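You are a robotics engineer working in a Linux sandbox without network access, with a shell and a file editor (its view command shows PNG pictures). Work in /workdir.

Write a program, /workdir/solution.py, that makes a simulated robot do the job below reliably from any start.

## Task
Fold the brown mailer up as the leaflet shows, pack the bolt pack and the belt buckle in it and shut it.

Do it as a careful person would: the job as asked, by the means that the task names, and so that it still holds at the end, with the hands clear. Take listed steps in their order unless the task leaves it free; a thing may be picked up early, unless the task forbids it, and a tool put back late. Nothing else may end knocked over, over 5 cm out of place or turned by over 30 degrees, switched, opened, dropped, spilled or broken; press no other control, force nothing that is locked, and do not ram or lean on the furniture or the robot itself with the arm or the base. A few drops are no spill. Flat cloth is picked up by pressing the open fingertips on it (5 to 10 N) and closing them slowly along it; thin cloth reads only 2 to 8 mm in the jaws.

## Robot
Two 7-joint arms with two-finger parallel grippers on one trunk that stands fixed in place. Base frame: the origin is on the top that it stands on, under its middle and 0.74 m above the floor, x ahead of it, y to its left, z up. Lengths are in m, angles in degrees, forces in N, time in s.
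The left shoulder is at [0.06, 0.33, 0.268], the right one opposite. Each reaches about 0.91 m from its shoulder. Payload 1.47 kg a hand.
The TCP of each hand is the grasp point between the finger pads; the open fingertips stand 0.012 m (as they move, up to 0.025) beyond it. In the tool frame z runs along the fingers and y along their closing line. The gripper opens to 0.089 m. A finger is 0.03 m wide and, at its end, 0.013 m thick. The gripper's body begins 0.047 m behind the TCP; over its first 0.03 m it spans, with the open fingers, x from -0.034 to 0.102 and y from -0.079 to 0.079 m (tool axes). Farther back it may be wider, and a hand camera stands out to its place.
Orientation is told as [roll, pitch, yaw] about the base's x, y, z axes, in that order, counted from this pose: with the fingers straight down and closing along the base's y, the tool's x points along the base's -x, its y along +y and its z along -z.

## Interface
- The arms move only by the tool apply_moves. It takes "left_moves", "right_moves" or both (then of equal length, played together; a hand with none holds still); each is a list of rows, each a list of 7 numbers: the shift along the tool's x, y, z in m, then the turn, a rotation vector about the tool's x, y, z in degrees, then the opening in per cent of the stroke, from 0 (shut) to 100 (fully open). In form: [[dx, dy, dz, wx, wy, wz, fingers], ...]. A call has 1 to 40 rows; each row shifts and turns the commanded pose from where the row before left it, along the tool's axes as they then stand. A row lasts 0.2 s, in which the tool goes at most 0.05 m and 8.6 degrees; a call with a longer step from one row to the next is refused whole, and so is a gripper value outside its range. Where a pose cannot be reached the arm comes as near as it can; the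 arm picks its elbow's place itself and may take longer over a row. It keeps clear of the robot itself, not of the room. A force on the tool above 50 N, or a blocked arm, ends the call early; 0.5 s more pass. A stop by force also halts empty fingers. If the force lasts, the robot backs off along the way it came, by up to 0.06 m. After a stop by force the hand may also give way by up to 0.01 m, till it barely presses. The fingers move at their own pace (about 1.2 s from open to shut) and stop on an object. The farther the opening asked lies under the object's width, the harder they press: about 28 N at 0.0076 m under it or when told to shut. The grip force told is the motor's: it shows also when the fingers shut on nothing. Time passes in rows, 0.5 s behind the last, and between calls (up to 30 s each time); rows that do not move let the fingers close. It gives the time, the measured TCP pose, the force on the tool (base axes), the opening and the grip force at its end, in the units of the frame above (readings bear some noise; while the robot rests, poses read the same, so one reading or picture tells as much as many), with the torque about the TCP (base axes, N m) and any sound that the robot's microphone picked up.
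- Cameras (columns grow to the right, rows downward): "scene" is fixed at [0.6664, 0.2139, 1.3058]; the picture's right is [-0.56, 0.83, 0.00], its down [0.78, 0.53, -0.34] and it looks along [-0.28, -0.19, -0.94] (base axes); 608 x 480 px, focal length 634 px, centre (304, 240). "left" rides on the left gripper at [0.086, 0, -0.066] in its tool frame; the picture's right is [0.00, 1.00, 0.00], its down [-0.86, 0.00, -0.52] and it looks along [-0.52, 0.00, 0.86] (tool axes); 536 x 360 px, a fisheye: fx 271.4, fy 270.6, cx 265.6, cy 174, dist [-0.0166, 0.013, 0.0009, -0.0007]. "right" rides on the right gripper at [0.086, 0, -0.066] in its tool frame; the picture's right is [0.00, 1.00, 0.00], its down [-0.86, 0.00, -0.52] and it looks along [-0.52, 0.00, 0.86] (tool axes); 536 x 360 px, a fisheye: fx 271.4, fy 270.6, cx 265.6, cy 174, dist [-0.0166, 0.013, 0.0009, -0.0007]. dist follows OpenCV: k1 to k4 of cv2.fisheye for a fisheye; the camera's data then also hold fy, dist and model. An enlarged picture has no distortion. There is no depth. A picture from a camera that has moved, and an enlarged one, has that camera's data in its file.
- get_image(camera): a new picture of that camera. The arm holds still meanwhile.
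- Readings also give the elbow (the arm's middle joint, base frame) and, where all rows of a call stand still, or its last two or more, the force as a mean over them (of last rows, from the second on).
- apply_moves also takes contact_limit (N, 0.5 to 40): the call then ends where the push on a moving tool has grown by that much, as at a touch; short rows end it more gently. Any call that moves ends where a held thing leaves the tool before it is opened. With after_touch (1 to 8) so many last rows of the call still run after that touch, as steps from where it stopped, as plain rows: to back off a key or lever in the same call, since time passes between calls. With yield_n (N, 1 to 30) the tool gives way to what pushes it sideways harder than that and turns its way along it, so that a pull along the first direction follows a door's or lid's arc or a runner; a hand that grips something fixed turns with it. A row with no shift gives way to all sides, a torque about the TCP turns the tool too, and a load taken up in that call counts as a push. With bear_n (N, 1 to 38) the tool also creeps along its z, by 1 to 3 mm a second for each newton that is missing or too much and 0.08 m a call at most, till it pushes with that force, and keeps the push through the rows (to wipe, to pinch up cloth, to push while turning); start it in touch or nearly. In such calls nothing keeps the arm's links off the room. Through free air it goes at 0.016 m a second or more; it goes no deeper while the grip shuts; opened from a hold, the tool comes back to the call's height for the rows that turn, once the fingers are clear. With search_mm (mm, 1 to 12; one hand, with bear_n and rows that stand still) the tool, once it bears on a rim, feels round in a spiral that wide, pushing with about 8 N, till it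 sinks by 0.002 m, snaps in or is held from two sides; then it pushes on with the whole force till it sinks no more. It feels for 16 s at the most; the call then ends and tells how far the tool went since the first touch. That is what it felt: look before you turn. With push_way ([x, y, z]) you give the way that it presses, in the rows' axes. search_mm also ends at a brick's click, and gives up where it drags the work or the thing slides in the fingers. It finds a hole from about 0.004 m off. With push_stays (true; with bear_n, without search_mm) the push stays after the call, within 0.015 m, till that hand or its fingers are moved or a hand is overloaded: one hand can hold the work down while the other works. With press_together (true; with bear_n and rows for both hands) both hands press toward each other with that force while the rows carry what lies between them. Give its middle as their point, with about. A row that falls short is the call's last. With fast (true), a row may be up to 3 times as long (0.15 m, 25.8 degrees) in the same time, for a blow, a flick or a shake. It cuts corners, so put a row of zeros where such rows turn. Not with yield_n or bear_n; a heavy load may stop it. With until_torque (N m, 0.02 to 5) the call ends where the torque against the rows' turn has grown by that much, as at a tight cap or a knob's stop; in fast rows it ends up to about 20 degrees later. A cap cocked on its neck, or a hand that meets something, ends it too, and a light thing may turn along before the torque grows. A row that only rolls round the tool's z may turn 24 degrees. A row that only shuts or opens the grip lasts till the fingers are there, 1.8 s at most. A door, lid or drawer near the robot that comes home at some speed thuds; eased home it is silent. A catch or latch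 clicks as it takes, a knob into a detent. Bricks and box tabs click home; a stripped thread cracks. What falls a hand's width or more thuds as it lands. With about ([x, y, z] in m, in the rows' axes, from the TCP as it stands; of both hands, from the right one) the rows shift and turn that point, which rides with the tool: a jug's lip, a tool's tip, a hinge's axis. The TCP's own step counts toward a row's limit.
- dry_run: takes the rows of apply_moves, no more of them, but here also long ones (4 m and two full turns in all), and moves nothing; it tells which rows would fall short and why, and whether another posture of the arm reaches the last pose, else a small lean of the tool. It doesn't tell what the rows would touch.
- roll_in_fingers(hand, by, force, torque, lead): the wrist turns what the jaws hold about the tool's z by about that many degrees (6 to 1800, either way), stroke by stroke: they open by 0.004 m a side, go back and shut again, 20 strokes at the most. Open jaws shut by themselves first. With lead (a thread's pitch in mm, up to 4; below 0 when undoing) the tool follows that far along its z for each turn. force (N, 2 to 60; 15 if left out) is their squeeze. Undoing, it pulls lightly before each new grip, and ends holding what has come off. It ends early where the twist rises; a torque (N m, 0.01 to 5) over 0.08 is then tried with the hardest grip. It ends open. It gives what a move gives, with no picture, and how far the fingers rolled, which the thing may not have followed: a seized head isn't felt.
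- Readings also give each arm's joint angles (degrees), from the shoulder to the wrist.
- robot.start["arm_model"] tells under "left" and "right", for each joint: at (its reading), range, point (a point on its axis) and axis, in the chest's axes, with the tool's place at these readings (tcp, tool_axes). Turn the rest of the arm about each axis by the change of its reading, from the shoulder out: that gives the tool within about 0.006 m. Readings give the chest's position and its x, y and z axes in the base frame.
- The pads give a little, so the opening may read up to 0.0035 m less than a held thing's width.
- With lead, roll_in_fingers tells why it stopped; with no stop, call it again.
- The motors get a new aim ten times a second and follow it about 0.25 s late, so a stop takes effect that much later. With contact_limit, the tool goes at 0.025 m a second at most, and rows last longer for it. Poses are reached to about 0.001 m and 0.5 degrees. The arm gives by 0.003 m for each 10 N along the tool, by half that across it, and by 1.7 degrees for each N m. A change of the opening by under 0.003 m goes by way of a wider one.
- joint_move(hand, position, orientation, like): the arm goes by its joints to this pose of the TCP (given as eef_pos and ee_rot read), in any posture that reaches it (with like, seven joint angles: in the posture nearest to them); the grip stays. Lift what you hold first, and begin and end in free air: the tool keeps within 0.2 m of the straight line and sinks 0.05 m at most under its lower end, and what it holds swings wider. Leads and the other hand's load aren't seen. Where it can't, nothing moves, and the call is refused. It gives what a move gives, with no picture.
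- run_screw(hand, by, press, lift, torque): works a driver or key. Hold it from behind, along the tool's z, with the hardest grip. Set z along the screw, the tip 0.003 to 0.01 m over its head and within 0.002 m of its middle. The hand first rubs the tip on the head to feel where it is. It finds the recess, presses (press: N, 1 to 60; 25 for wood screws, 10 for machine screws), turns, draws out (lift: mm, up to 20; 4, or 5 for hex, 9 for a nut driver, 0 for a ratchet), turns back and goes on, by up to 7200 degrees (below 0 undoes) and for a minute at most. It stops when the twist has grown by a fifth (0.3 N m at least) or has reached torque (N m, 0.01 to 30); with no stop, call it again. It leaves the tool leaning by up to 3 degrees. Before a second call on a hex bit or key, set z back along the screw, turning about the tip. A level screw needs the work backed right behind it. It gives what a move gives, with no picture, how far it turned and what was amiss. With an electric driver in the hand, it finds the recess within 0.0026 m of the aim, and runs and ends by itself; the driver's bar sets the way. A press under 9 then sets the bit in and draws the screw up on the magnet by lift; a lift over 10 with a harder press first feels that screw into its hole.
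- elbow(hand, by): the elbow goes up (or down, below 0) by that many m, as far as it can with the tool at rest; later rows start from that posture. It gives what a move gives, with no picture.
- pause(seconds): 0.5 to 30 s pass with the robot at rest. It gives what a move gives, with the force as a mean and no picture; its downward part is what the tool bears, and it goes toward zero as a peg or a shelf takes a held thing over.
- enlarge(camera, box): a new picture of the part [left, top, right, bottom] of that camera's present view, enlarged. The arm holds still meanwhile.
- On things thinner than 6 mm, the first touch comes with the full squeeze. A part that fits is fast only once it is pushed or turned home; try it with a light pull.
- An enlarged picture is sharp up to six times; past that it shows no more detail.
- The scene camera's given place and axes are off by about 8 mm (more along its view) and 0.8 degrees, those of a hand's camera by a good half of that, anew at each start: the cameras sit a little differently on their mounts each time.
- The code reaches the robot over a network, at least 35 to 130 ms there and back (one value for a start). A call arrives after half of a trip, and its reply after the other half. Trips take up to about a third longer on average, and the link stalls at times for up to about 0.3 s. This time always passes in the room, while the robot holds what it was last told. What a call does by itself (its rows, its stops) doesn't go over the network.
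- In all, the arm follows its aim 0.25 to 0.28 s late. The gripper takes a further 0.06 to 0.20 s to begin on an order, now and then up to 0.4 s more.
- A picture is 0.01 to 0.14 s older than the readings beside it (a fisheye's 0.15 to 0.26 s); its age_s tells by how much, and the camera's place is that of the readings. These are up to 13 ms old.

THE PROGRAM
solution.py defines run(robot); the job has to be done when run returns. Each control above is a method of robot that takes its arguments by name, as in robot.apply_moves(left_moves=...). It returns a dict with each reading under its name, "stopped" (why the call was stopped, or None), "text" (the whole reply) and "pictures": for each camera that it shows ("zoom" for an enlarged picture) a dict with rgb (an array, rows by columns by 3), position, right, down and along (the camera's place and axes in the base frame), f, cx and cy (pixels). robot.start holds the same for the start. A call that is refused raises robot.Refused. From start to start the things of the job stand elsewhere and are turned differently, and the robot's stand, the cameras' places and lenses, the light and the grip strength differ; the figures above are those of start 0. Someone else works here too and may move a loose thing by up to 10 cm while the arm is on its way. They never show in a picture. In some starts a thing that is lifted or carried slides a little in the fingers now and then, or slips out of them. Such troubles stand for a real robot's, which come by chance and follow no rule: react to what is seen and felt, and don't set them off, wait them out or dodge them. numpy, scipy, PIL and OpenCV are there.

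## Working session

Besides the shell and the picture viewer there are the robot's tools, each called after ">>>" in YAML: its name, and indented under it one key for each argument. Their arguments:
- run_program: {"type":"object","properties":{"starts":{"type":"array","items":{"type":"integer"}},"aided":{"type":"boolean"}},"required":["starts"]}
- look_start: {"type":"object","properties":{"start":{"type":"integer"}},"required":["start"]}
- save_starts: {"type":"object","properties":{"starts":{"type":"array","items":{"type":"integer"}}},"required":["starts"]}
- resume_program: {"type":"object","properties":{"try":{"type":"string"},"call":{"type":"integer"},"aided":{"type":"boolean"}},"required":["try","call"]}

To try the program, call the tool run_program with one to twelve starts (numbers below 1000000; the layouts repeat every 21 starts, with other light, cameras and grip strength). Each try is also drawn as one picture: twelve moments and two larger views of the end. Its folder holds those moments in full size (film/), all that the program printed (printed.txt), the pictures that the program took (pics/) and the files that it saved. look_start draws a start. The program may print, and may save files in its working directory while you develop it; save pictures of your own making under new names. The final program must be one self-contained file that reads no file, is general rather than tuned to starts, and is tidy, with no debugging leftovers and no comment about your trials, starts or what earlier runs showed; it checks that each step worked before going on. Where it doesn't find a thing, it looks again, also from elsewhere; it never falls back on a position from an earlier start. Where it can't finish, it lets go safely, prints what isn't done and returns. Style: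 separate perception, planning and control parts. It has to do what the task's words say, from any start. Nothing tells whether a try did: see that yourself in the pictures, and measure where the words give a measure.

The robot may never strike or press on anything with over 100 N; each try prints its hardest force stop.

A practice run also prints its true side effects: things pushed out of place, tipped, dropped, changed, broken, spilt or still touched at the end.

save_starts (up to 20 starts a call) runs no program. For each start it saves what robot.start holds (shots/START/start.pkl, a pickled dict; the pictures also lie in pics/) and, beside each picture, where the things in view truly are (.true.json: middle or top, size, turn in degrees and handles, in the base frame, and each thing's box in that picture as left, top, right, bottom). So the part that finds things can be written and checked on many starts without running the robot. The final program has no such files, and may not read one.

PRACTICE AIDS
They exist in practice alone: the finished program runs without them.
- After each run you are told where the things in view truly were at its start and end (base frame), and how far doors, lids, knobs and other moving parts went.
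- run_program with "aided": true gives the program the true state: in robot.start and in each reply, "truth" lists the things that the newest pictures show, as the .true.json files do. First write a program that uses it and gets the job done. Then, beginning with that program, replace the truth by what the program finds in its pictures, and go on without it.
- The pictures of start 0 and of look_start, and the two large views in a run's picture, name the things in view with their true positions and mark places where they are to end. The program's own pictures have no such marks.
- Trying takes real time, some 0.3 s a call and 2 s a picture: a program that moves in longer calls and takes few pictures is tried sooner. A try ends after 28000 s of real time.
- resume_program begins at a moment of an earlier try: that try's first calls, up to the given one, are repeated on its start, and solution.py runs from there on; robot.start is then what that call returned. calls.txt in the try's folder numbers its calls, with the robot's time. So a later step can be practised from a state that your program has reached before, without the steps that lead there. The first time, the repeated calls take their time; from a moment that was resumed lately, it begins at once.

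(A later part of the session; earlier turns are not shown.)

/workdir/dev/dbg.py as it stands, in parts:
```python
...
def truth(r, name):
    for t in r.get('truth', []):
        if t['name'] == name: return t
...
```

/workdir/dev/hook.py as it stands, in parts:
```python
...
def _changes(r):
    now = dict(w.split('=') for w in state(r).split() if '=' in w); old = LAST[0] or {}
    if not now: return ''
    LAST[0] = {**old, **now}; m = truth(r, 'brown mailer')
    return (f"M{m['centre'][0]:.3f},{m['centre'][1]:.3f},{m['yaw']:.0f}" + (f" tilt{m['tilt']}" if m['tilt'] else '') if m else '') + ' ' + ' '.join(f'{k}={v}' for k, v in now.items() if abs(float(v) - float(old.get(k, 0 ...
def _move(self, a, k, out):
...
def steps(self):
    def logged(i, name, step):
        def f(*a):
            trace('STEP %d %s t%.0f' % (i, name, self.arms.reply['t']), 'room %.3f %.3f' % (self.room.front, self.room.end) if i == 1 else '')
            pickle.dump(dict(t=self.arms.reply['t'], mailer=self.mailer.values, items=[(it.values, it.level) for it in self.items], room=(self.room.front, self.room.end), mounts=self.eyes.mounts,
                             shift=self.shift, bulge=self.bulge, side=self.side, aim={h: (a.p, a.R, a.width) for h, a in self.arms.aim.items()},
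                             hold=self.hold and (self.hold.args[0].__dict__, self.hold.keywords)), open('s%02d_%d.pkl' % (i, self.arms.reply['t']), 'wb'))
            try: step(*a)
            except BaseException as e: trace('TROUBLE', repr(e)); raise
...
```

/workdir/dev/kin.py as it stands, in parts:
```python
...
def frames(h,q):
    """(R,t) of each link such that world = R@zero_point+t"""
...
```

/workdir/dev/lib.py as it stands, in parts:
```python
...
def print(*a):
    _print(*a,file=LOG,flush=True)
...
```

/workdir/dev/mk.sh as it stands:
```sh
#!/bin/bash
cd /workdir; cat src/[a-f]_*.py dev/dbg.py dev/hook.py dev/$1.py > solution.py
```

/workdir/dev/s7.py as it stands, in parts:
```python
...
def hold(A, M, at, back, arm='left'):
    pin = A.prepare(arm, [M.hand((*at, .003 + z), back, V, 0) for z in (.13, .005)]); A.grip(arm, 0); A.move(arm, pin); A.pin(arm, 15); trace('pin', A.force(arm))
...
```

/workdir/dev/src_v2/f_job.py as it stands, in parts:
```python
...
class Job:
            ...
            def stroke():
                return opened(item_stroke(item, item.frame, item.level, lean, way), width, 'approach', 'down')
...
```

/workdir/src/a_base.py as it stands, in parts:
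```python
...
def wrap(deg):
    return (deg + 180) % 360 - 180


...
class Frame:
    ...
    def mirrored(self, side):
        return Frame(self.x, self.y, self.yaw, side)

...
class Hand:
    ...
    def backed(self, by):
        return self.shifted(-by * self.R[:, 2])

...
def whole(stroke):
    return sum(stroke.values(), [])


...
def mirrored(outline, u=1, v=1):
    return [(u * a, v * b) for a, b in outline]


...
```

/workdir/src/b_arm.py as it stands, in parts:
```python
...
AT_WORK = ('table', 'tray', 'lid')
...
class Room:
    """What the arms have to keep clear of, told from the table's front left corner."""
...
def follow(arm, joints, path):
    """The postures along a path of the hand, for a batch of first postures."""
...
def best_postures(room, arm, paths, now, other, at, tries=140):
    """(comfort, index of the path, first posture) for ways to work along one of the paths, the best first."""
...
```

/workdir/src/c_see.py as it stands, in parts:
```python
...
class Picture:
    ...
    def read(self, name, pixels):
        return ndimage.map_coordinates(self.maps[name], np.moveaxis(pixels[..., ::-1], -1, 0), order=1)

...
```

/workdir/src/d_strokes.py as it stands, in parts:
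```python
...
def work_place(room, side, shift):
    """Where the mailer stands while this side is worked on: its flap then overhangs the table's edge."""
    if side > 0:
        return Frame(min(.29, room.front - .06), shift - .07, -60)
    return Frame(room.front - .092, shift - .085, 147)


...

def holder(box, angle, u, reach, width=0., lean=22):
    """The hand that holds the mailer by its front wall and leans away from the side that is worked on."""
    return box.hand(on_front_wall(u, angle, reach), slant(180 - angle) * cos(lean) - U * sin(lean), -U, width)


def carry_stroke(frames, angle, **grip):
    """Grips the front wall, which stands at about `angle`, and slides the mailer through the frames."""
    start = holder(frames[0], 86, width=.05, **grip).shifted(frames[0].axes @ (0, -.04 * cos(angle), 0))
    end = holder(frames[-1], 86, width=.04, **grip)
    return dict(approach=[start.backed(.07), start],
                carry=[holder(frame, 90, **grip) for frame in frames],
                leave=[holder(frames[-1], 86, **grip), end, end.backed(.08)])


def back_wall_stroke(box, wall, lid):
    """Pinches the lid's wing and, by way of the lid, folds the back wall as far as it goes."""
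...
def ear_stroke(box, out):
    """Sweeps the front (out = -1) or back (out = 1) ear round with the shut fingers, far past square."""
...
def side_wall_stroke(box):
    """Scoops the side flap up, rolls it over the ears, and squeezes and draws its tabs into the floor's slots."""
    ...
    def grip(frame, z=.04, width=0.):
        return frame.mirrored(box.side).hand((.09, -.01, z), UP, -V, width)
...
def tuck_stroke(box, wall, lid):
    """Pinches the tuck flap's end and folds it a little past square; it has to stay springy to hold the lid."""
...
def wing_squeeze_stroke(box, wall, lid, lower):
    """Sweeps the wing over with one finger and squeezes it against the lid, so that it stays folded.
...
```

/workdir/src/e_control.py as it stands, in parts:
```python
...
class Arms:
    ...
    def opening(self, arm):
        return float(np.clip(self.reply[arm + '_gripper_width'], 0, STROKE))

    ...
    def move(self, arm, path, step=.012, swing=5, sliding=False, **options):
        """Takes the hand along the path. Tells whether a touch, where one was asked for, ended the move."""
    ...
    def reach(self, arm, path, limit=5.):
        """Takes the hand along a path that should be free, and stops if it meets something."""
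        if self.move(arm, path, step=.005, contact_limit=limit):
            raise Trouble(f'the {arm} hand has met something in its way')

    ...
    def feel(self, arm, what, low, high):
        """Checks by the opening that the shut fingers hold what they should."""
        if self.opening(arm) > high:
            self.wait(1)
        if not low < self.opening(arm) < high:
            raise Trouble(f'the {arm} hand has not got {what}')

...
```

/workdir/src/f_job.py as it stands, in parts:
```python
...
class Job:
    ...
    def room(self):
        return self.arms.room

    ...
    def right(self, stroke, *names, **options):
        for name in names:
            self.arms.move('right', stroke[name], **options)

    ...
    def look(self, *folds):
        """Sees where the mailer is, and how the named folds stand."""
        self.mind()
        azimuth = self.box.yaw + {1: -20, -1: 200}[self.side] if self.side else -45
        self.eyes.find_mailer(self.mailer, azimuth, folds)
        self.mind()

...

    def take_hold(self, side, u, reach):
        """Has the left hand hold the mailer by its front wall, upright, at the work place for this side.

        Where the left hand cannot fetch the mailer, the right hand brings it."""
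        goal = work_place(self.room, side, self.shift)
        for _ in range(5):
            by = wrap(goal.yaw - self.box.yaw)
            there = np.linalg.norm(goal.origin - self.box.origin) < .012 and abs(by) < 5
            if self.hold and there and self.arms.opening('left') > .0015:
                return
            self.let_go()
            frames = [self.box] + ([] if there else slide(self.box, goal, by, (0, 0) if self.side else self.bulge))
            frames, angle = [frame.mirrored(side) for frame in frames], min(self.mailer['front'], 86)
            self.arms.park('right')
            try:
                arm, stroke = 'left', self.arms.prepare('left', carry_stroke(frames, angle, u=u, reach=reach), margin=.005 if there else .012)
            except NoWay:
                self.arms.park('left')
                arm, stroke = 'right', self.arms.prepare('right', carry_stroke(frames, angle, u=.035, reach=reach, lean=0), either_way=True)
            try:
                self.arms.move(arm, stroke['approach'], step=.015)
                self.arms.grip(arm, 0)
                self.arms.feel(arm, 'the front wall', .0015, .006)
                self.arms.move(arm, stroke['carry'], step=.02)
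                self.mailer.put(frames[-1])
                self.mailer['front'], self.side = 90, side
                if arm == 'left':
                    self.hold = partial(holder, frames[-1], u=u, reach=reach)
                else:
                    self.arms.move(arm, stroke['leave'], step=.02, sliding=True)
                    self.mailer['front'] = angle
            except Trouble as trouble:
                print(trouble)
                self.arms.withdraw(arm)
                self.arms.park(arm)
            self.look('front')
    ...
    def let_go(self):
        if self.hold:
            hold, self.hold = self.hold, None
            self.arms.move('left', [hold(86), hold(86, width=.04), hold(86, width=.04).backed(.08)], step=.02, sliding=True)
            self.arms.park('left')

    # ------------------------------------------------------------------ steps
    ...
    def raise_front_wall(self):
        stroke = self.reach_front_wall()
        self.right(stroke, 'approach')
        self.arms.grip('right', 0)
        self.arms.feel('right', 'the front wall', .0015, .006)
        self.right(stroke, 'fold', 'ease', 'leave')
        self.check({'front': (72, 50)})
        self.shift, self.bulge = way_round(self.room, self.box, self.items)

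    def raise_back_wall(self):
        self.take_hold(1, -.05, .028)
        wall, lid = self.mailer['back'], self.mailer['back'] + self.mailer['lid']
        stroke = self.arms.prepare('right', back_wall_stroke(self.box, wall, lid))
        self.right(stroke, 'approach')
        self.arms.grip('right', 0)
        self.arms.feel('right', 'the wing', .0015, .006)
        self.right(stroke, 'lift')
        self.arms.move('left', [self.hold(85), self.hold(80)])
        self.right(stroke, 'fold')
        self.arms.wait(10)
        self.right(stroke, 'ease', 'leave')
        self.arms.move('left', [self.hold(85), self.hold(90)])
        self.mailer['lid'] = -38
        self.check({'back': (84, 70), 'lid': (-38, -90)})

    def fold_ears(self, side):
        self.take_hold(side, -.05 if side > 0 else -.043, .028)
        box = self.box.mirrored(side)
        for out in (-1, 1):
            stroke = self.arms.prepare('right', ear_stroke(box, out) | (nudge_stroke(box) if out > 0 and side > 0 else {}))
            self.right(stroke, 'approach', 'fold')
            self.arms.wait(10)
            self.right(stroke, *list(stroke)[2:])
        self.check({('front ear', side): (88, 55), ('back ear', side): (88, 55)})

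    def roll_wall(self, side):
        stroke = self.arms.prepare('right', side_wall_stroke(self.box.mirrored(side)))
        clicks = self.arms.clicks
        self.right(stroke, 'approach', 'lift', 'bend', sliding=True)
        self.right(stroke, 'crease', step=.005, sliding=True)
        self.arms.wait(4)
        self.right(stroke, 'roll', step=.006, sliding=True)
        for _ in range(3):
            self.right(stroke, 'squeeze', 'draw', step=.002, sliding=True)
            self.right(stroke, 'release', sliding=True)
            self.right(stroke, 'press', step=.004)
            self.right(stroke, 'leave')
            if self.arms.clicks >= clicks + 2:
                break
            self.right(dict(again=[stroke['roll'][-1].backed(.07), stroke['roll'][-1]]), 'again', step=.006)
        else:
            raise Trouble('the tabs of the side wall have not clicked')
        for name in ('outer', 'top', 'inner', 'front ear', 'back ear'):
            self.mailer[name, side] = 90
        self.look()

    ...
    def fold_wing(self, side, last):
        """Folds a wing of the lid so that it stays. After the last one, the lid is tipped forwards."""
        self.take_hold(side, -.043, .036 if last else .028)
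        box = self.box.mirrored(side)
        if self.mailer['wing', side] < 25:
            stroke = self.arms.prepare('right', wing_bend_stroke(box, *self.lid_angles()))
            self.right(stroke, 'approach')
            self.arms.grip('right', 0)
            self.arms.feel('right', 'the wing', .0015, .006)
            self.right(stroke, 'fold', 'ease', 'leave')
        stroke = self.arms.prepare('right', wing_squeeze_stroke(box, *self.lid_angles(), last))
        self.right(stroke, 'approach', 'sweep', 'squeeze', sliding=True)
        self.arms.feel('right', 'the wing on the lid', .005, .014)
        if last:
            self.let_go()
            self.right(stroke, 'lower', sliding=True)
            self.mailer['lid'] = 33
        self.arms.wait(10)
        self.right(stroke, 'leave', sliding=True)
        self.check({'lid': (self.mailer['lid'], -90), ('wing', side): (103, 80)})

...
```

```bash
cd /workdir; python3 - <<'E'
def sub(f,a,b):
    s=open(f).read(); assert s.count(a)==1,(f,a,s.count(a)); open(f,'w').write(s.replace(a,b))
sub('src/d_strokes.py',"                leave=[holder(frames[-1], 86, **grip), end, end.backed(.08)])","                lean=[holder(frames[-1], 80, **grip)],\n                leave=[holder(frames[-1], 86, **grip), end, end.backed(.08)])")
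sub('src/f_job.py',"""                self.arms.move(arm, stroke['approach'], step=.015)
                self.arms.grip(arm, 0)
                self.arms.feel(arm, 'the front wall', .0015, .006)""","""                self.arms.reach(arm, stroke['approach'])
                self.arms.grip(arm, 0)
                self.arms.feel(arm, 'the front wall', .0015, .006)""")
sub('src/f_job.py',"""        self.right(stroke, 'approach')
        self.arms.grip('right', 0)
        self.arms.feel('right', 'the side wall', .006, .014)""","""        self.arms.reach('right', stroke['approach'])
        self.arms.grip('right', 0)
        self.arms.feel('right', 'the side wall', .006, .014)""")
sub('dev/hook.py',"""    return (f"M{m['centre'][0]:.3f}""","""    things = ''
    for n in ('bolt pack', 'belt buckle'):
        t = truth(r, n)
        if t and LAST[0].get(n) != t['centre']: LAST[0][n] = t['centre']; things += f"{n[5:]}{t['centre']}y{t['yaw']:.0f}t{t['tilt']} "
    return things + (f"M{m['centre'][0]:.3f}""")
sub('dev/hook.py',"'room %.3f %.3f' % (self.room.front, self.room.end) if i == 1","'room %.3f %.3f' % (self.room.front, self.room.end) if i == 1")
E
echo "" > dev/e0.py; export OMP_NUM_THREADS=1 OPENBLAS_NUM_THREADS=1; python3 dev/t19.py "[3,1]" | cut -c1-600; dev/mk.sh e0
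```

```text
3 t=288 cpu=16 gap=0.033 drag -0.125 -take_hl0   why -0.014 [  43.  102.  125.   73. -122.  140.  -30.] [ -12.  113.  111.  157. -105.  118. -109.] J6min 104 J4 73-157 lim 3 fix0=-0.007@17/23:s-22 fix2=-0.006@17/23:s-22 fix9=0.021@21/23:s4 table=-0.013@17/23:s-15 work0=0.003@8/23:s-13
shift 0 (0.06, -0.02) -take_hl0   why 0.000 [  32.  -24.   55.  162.   24.   16. -175.] [  41.  -25.   43.  163.   16.   17. -171.] J6min 2 J4 158-163 lim 0 fix0=0.002@8/9:s-15 fix2=0.018@8/9:s-22 fix3=0.009@8/9:s-21 fix9=0.013@1/9:s7
-take_hl0   why 0.000 [  32.  -24.   55.  162.   24.   16. -175.] [  41.  -25.   43.  163.   16.   17. -171.] J6min 2 J4 158-163 lim 0 fix0=0.002@8/9:s-15 fix2=0.018@8/9:s-22 fix3=0.009@8/9:s-21 fix9=0.01
1 t=299 cpu=19 gap=0.032 -picturr0 -picturr0 -picturr0 -picturr0 -dragr0 drag 0.125 drag 0 -take_hl0   why -0.014 [  45.  100.  124.   69. -122.  138.  -31.] [ -12.  112.  111.  157. -105.  117. -109.] J6min 103 J4 69-157 lim 4 fix0=-0.007@17/23:s-22 fix2=-0.007@17/23:s-22 fix9=0.021@21/23:s4 table=-0.010@17/23:s-15 work0=0.007@7/23:s-13 other=0.015@3/23:s-3
shift 0 (0.06, -0.02) -take_hl0   why 0.000 [  32.  -24.   55.  162.   24.   16. -175.] [  41.  -25.   43.  163.   16.   17. -171.] J6min 2 J4 158-163 lim 0 fix0=0.002@8/9:s-15 fix2=0.018@8/9:s-22 fix3=0.009@8/9:s-21 fix9=0.013@1/9:s7
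-take_hl0   why 0.000 [  32.  -24.   55.  162.   24.   16. -175.] [  41.  -25.   43.  163.   16.   17. -171.] J6min 2 J4 158-163 
```

```bash
cd /workdir; cat > dev/t39.py <<'E'
exec(open("/workdir/dev/off.py").read())
from multiprocessing import Pool
def one(a):
    c,sh,lean=a; room=Room(*c); out=[]
    for side,u in ((1,-.05),(-1,-.043)):
        box=work_place(room,side,sh).mirrored(side); room.work=[('tray',box.axes,box.origin,((-.145,-.07,-1),(.145,.07,.07)))]
        st=carry_stroke([box],65 if side>0 else 86,u=u,reach=.028,lean=lean)
        b=best_postures(room,'left',[whole(st)],np.zeros(7),None,AT_WORK,tries=300)
        if not b: out.append('none'); continue
        q=follow('left',b[0][2],st['approach']+st['carry'])[0][-1,0]
        S=[ear_stroke(box,-1),ear_stroke(box,1),side_wall_stroke(box)]+([back_wall_stroke(box,0,0),wing_squeeze_stroke(box,84,46,True)] if side>0 else [tuck_stroke(box,84,46),wing_squeeze_stroke(box,84,46,False)])
        r=[max([-.1]+[x[0] for x in best_postures(room,'right',[whole(s)],np.zeros(7),q,AT_WORK)]) for s in S]
        out.append('L%3.0f %s R%s'%(1000*b[0][0],q.round().astype(int),np.round(np.array(r)*1000).astype(int)))
    return '%s %.2f %2d  '%(c,sh,lean)+' | '.join(out)
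if __name__=='__main__':
    for o in Pool(2).imap(one,eval(sys.argv[1])): print(o,flush=True)
E
export OMP_NUM_THREADS=1 OPENBLAS_NUM_THREADS=1; python3 dev/t39.py "[(c,sh,l) for c in ((.32,.39),(.37,.39)) for sh in (-.04,0,.04) for l in (8,15,22,32)]"
```

```text
(0.32, 0.39) -0.04  8  L 22 [ 37  39  54 112 130 -46  59] R[40 39  7 40 29] | L 40 [ 35  33  48 116 134 -44  80] R[40 20  6 30 40]
(0.32, 0.39) -0.04 15  L 15 [  40    9   30  147  -33   13 -139] R[40 39 19 40 29] | L 33 [ 50  24  34 123 134 -35  86] R[40 20 14 30 40]
(0.32, 0.39) -0.04 22  L  7 [  45    9   21  147  -65    6 -111] R[40 39 20 40 29] | L 19 [ -52  -31  116  128 -142  -24    6] R[40 20 26 30 40]
(0.32, 0.39) -0.04 32  L -8 [  28   11   39  144 -118   11  -60] R[40 39 20 40 29] | L  3 [ -25  -27   99  159  -31   -8 -101] R[40 20 40 30 40]
(0.32, 0.39) 0.00  8  L 17 [  46    3   25  150   -9   19 -160] R[40 39  9 40 28] | L 40 [ -58  -40  108  127 -126  -44  -17] R[40 20 -2 40 40]
(0.32, 0.39) 0.00 15  L  5 [  19    3   49  155  -27    9 -145] R[40 39 17 40 28] | L 38 [ -51  -34  105  133 -128  -33  -15] R[40 20 14 40 40]
(0.32, 0.39) 0.00 22  L  0 [ -32   -6  107  161    1   -4 -164] R[40 39 17 40 28] | L 20 [ -37  -46   92  144 -103  -36  -35] R[40 20 26 40 40]
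(0.32, 0.39) 0.00 32  L  2 [   7    7   58  150 -127   10  -52] R[40 39 17 40 28] | L 23 [-20 -33  86 161 -65 -14 -73] R[40 20 40 40 40]
(0.32, 0.39) 0.04  8  L  9 [ -70  -22  132  128 -149  -32  -21] R[ 40  39 -16  40  28] | L 40 [ -54  -37  101  136 -124  -42  -25] R[40 20 -6 27 40]
(0.32, 0.39) 0.04 15  L  7 [ -2 -17  85 159  53  13 154] R[40 39 19 40 28] | L 40 [ -42  -42   91  145 -111  -39  -36] R[40 20 14 27 40]
(0.32, 0.39) 0.04 22  L -0 [ -37  -15   94  151 -107  -16  -69] R[40 39 20 40 28] | L 33 [-32 -45  85 153 -98 -36 -46] R[40 20 26 27 40]
(0.32, 0.39) 0.04 32  L-11 [  36   -1   30  153 -147    5  -28] R[40 39 20 40 28] | L  9 [  19   -9   43  162 -108   10  -44] R[40 20 40 27 40]
(0.37, 0.39) -0.04  8  L 40 [ 35  40  51 109 132 -46  52] R[40 28  5 39 18] | L 40 [ 33  35  44 111 137 -44  69] R[40 20  6 36 40]
(0.37, 0.39) -0.04 15  L 25 [ 57  26  22 115 152 -29  39] R[40 28 15 39 18] | L 40 [ 32  31  48 121 123 -40  86] R[40 20 14 36 40]
(0.37, 0.39) -0.04 22  L 16 [  17   14   45  145  -72   10 -110] R[40 28 22 39 18] | L 39 [ 28  31  57 131 102 -42 110] R[40 20 26 36 40]
(0.37, 0.39) -0.04 32  L 21 [-44 -41 102 150 -63 -36 -97] R[40 28 22 39 18] | L 23 [-43 -32 100 150 -69 -15 -73] R[40 20 40 36 40]
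(0.37, 0.39) 0.00  8  L 36 [ 34  31  47 118 139 -39  47] R[40 28  1 39 28] | L 40 [ 23  31  51 120 134 -42  72] R[40 20  6 40 40]
(0.37, 0.39) 0.00 15  L 18 [ -75  -23  134  125 -144  -27  -27] R[40 28 10 39 28] | L 40 [ -62  -37  108  130 -123  -35  -26] R[40 20 14 40 40]
(0.37, 0.39) 0.00 22  L 17 [ -70  -17  129  136 -130  -17  -44] R[40 28 22 39 28] | L 27 [-49 -49  94 141 -98 -40 -46] R[40 20 26 40 40]
(0.37, 0.39) 0.00 32  L 20 [ -40  -47   96  157  -61  -45 -100] R[40 28 22 39 28] | L 23 [-37 -44  91 156 -70 -28 -72] R[40 20 40 40 40]
(0.37, 0.39) 0.04  8  L 26 [ -72  -26  126  126 -142  -35  -33] R[40 28  0 39 28] | L 40 [ -65  -42  103  131 -119  -47  -35] R[40 20 -6 40 40]
(0.37, 0.39) 0.04 15  L 22 [ -67  -19  122  135 -137  -25  -39] R[40 28 19 39 28] | L 40 [ -60  -29  105  137 -126  -30  -29] R[40 20 14 40 40]
(0.37, 0.39) 0.04 22  L 25 [ -51  -15  102  150 -105  -17  -77] R[40 28 28 39 28] | L 30 [-46 -47  89 150 -93 -40 -57] R[40 20 26 40 40]
(0.37, 0.39) 0.04 32  L 15 [ -38  -33   94  167  -50  -39 -120] R[40 28 28 39 28] | L  5 [   0   -3   53  156 -119    9  -43] R[40 20 40 40 40]
```

```bash
cd /workdir; python3 - <<'E'
def sub(f,a,b):
    s=open(f).read(); assert s.count(a)==1,(f,a,s.count(a)); open(f,'w').write(s.replace(a,b))
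D='src/d_strokes.py'; F='src/f_job.py'
sub(D,"                lean=[holder(frames[-1], 80, **grip)],\n","")
sub(D,"def holder(box, angle, u, reach, width=0., lean=22):","def holder(box, angle, width=0., u=-.046, reach=.028, lean=22):")
sub(D,"def carry_stroke(frames, angle, **grip):","def carry_stroke(frames, angle, grip):")
sub(D,"    start = holder(frames[0], 86, width=.05, **grip)","    start = holder(frames[0], 86, .05, **grip)")
sub(D,"    end = holder(frames[-1], 86, width=.04, **grip)","    end = holder(frames[-1], 86, .04, **grip)")
sub(F,"    def take_hold(self, side, u, reach):","    def take_hold(self, side, **grip):")
sub(F,"if self.hold and there and self.arms.opening('left') > .0015:","if self.hold and self.hold.keywords == grip and there and self.arms.opening('left') > .0015:")
sub(F,"carry_stroke(frames, angle, u=u, reach=reach), margin","carry_stroke(frames, angle, grip), margin")
sub(F,"carry_stroke(frames, angle, u=.035, reach=reach, lean=0), either_way","carry_stroke(frames, angle, dict(u=.035, lean=0)), either_way")
sub(F,"partial(holder, frames[-1], u=u, reach=reach)","partial(holder, frames[-1], **grip)")
sub(F,"[hold(86), hold(86, width=.04), hold(86, width=.04).backed(.08)]","[hold(86), hold(86, .04), hold(86, .04).backed(.08)]")
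sub(F,"        self.take_hold(1, -.05, .028)\n","        self.take_hold(1, lean=4)\n")
sub(F,"        self.take_hold(side, -.05 if side > 0 else -.043, .028)\n","        self.take_hold(side)\n")
sub(F,"    def roll_wall(self, side):\n","    def roll_wall(self, side):\n        self.take_hold(side)\n")
sub(F,"        self.take_hold(side, -.043, .036 if last else .028)\n","        self.take_hold(side, **(dict(reach=.036, lean=12) if last else {}))\n")
sub(F,"            self.let_go()\n            frames = [self.box]","            if self.hold:\n                self.let_go()\n                self.look('front')\n                continue\n            frames = [self.box]")
sub(F,"        for _ in range(5):\n            by = wrap(goal.yaw","        for _ in range(7):\n            by = wrap(goal.yaw")
E
export OMP_NUM_THREADS=1 OPENBLAS_NUM_THREADS=1; python3 dev/t19.py "[3,1,5,0]" | cut -c1-600; dev/mk.sh e0
```

```text
3 t=584 cpu=29 gap=0.016 drag -0.125 shift 0 (0.06, -0.02) PICK r 0 1 box -preparr2 PICK r 35 1 spot PICK r 0 1 box fold_wing:r=7 The mailer is folded, packed and shut.
1 t=614 cpu=35 gap=0.008 -picturr0 -picturr0 -picturr0 -picturr0 -dragr0 drag 0.125 drag 0 shift 0 (0.06, -0.02) PICK r 0 1 spot PICK l 0 1 box PICK r -20 1 spot PICK r 0 1 box fold_wing:r=8 The mailer is folded, packed and shut.
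5 t=559 cpu=19 gap=0.015 -picturr0 -picturr0 -picturr0 -picturr0 drag -0.125 shift 0 (0.06, -0.05) PICK r 0 1 box PICK r 0 1 box The mailer is folded, packed and shut.
0 t=544 cpu=20 gap=0.017 drag -0.125 shift 0.02 (0.06, -0.02) PICK l 0 1 box -preparr1 PICK l 0 1 box The mailer is folded, packed and shut.
```

```bash
cd /workdir; sed -i 's/(dict(reach=.036, lean=12) if last/(dict(reach=.036) if last/' src/f_job.py; dev/mk.sh e0
```

```text
(no output)
```

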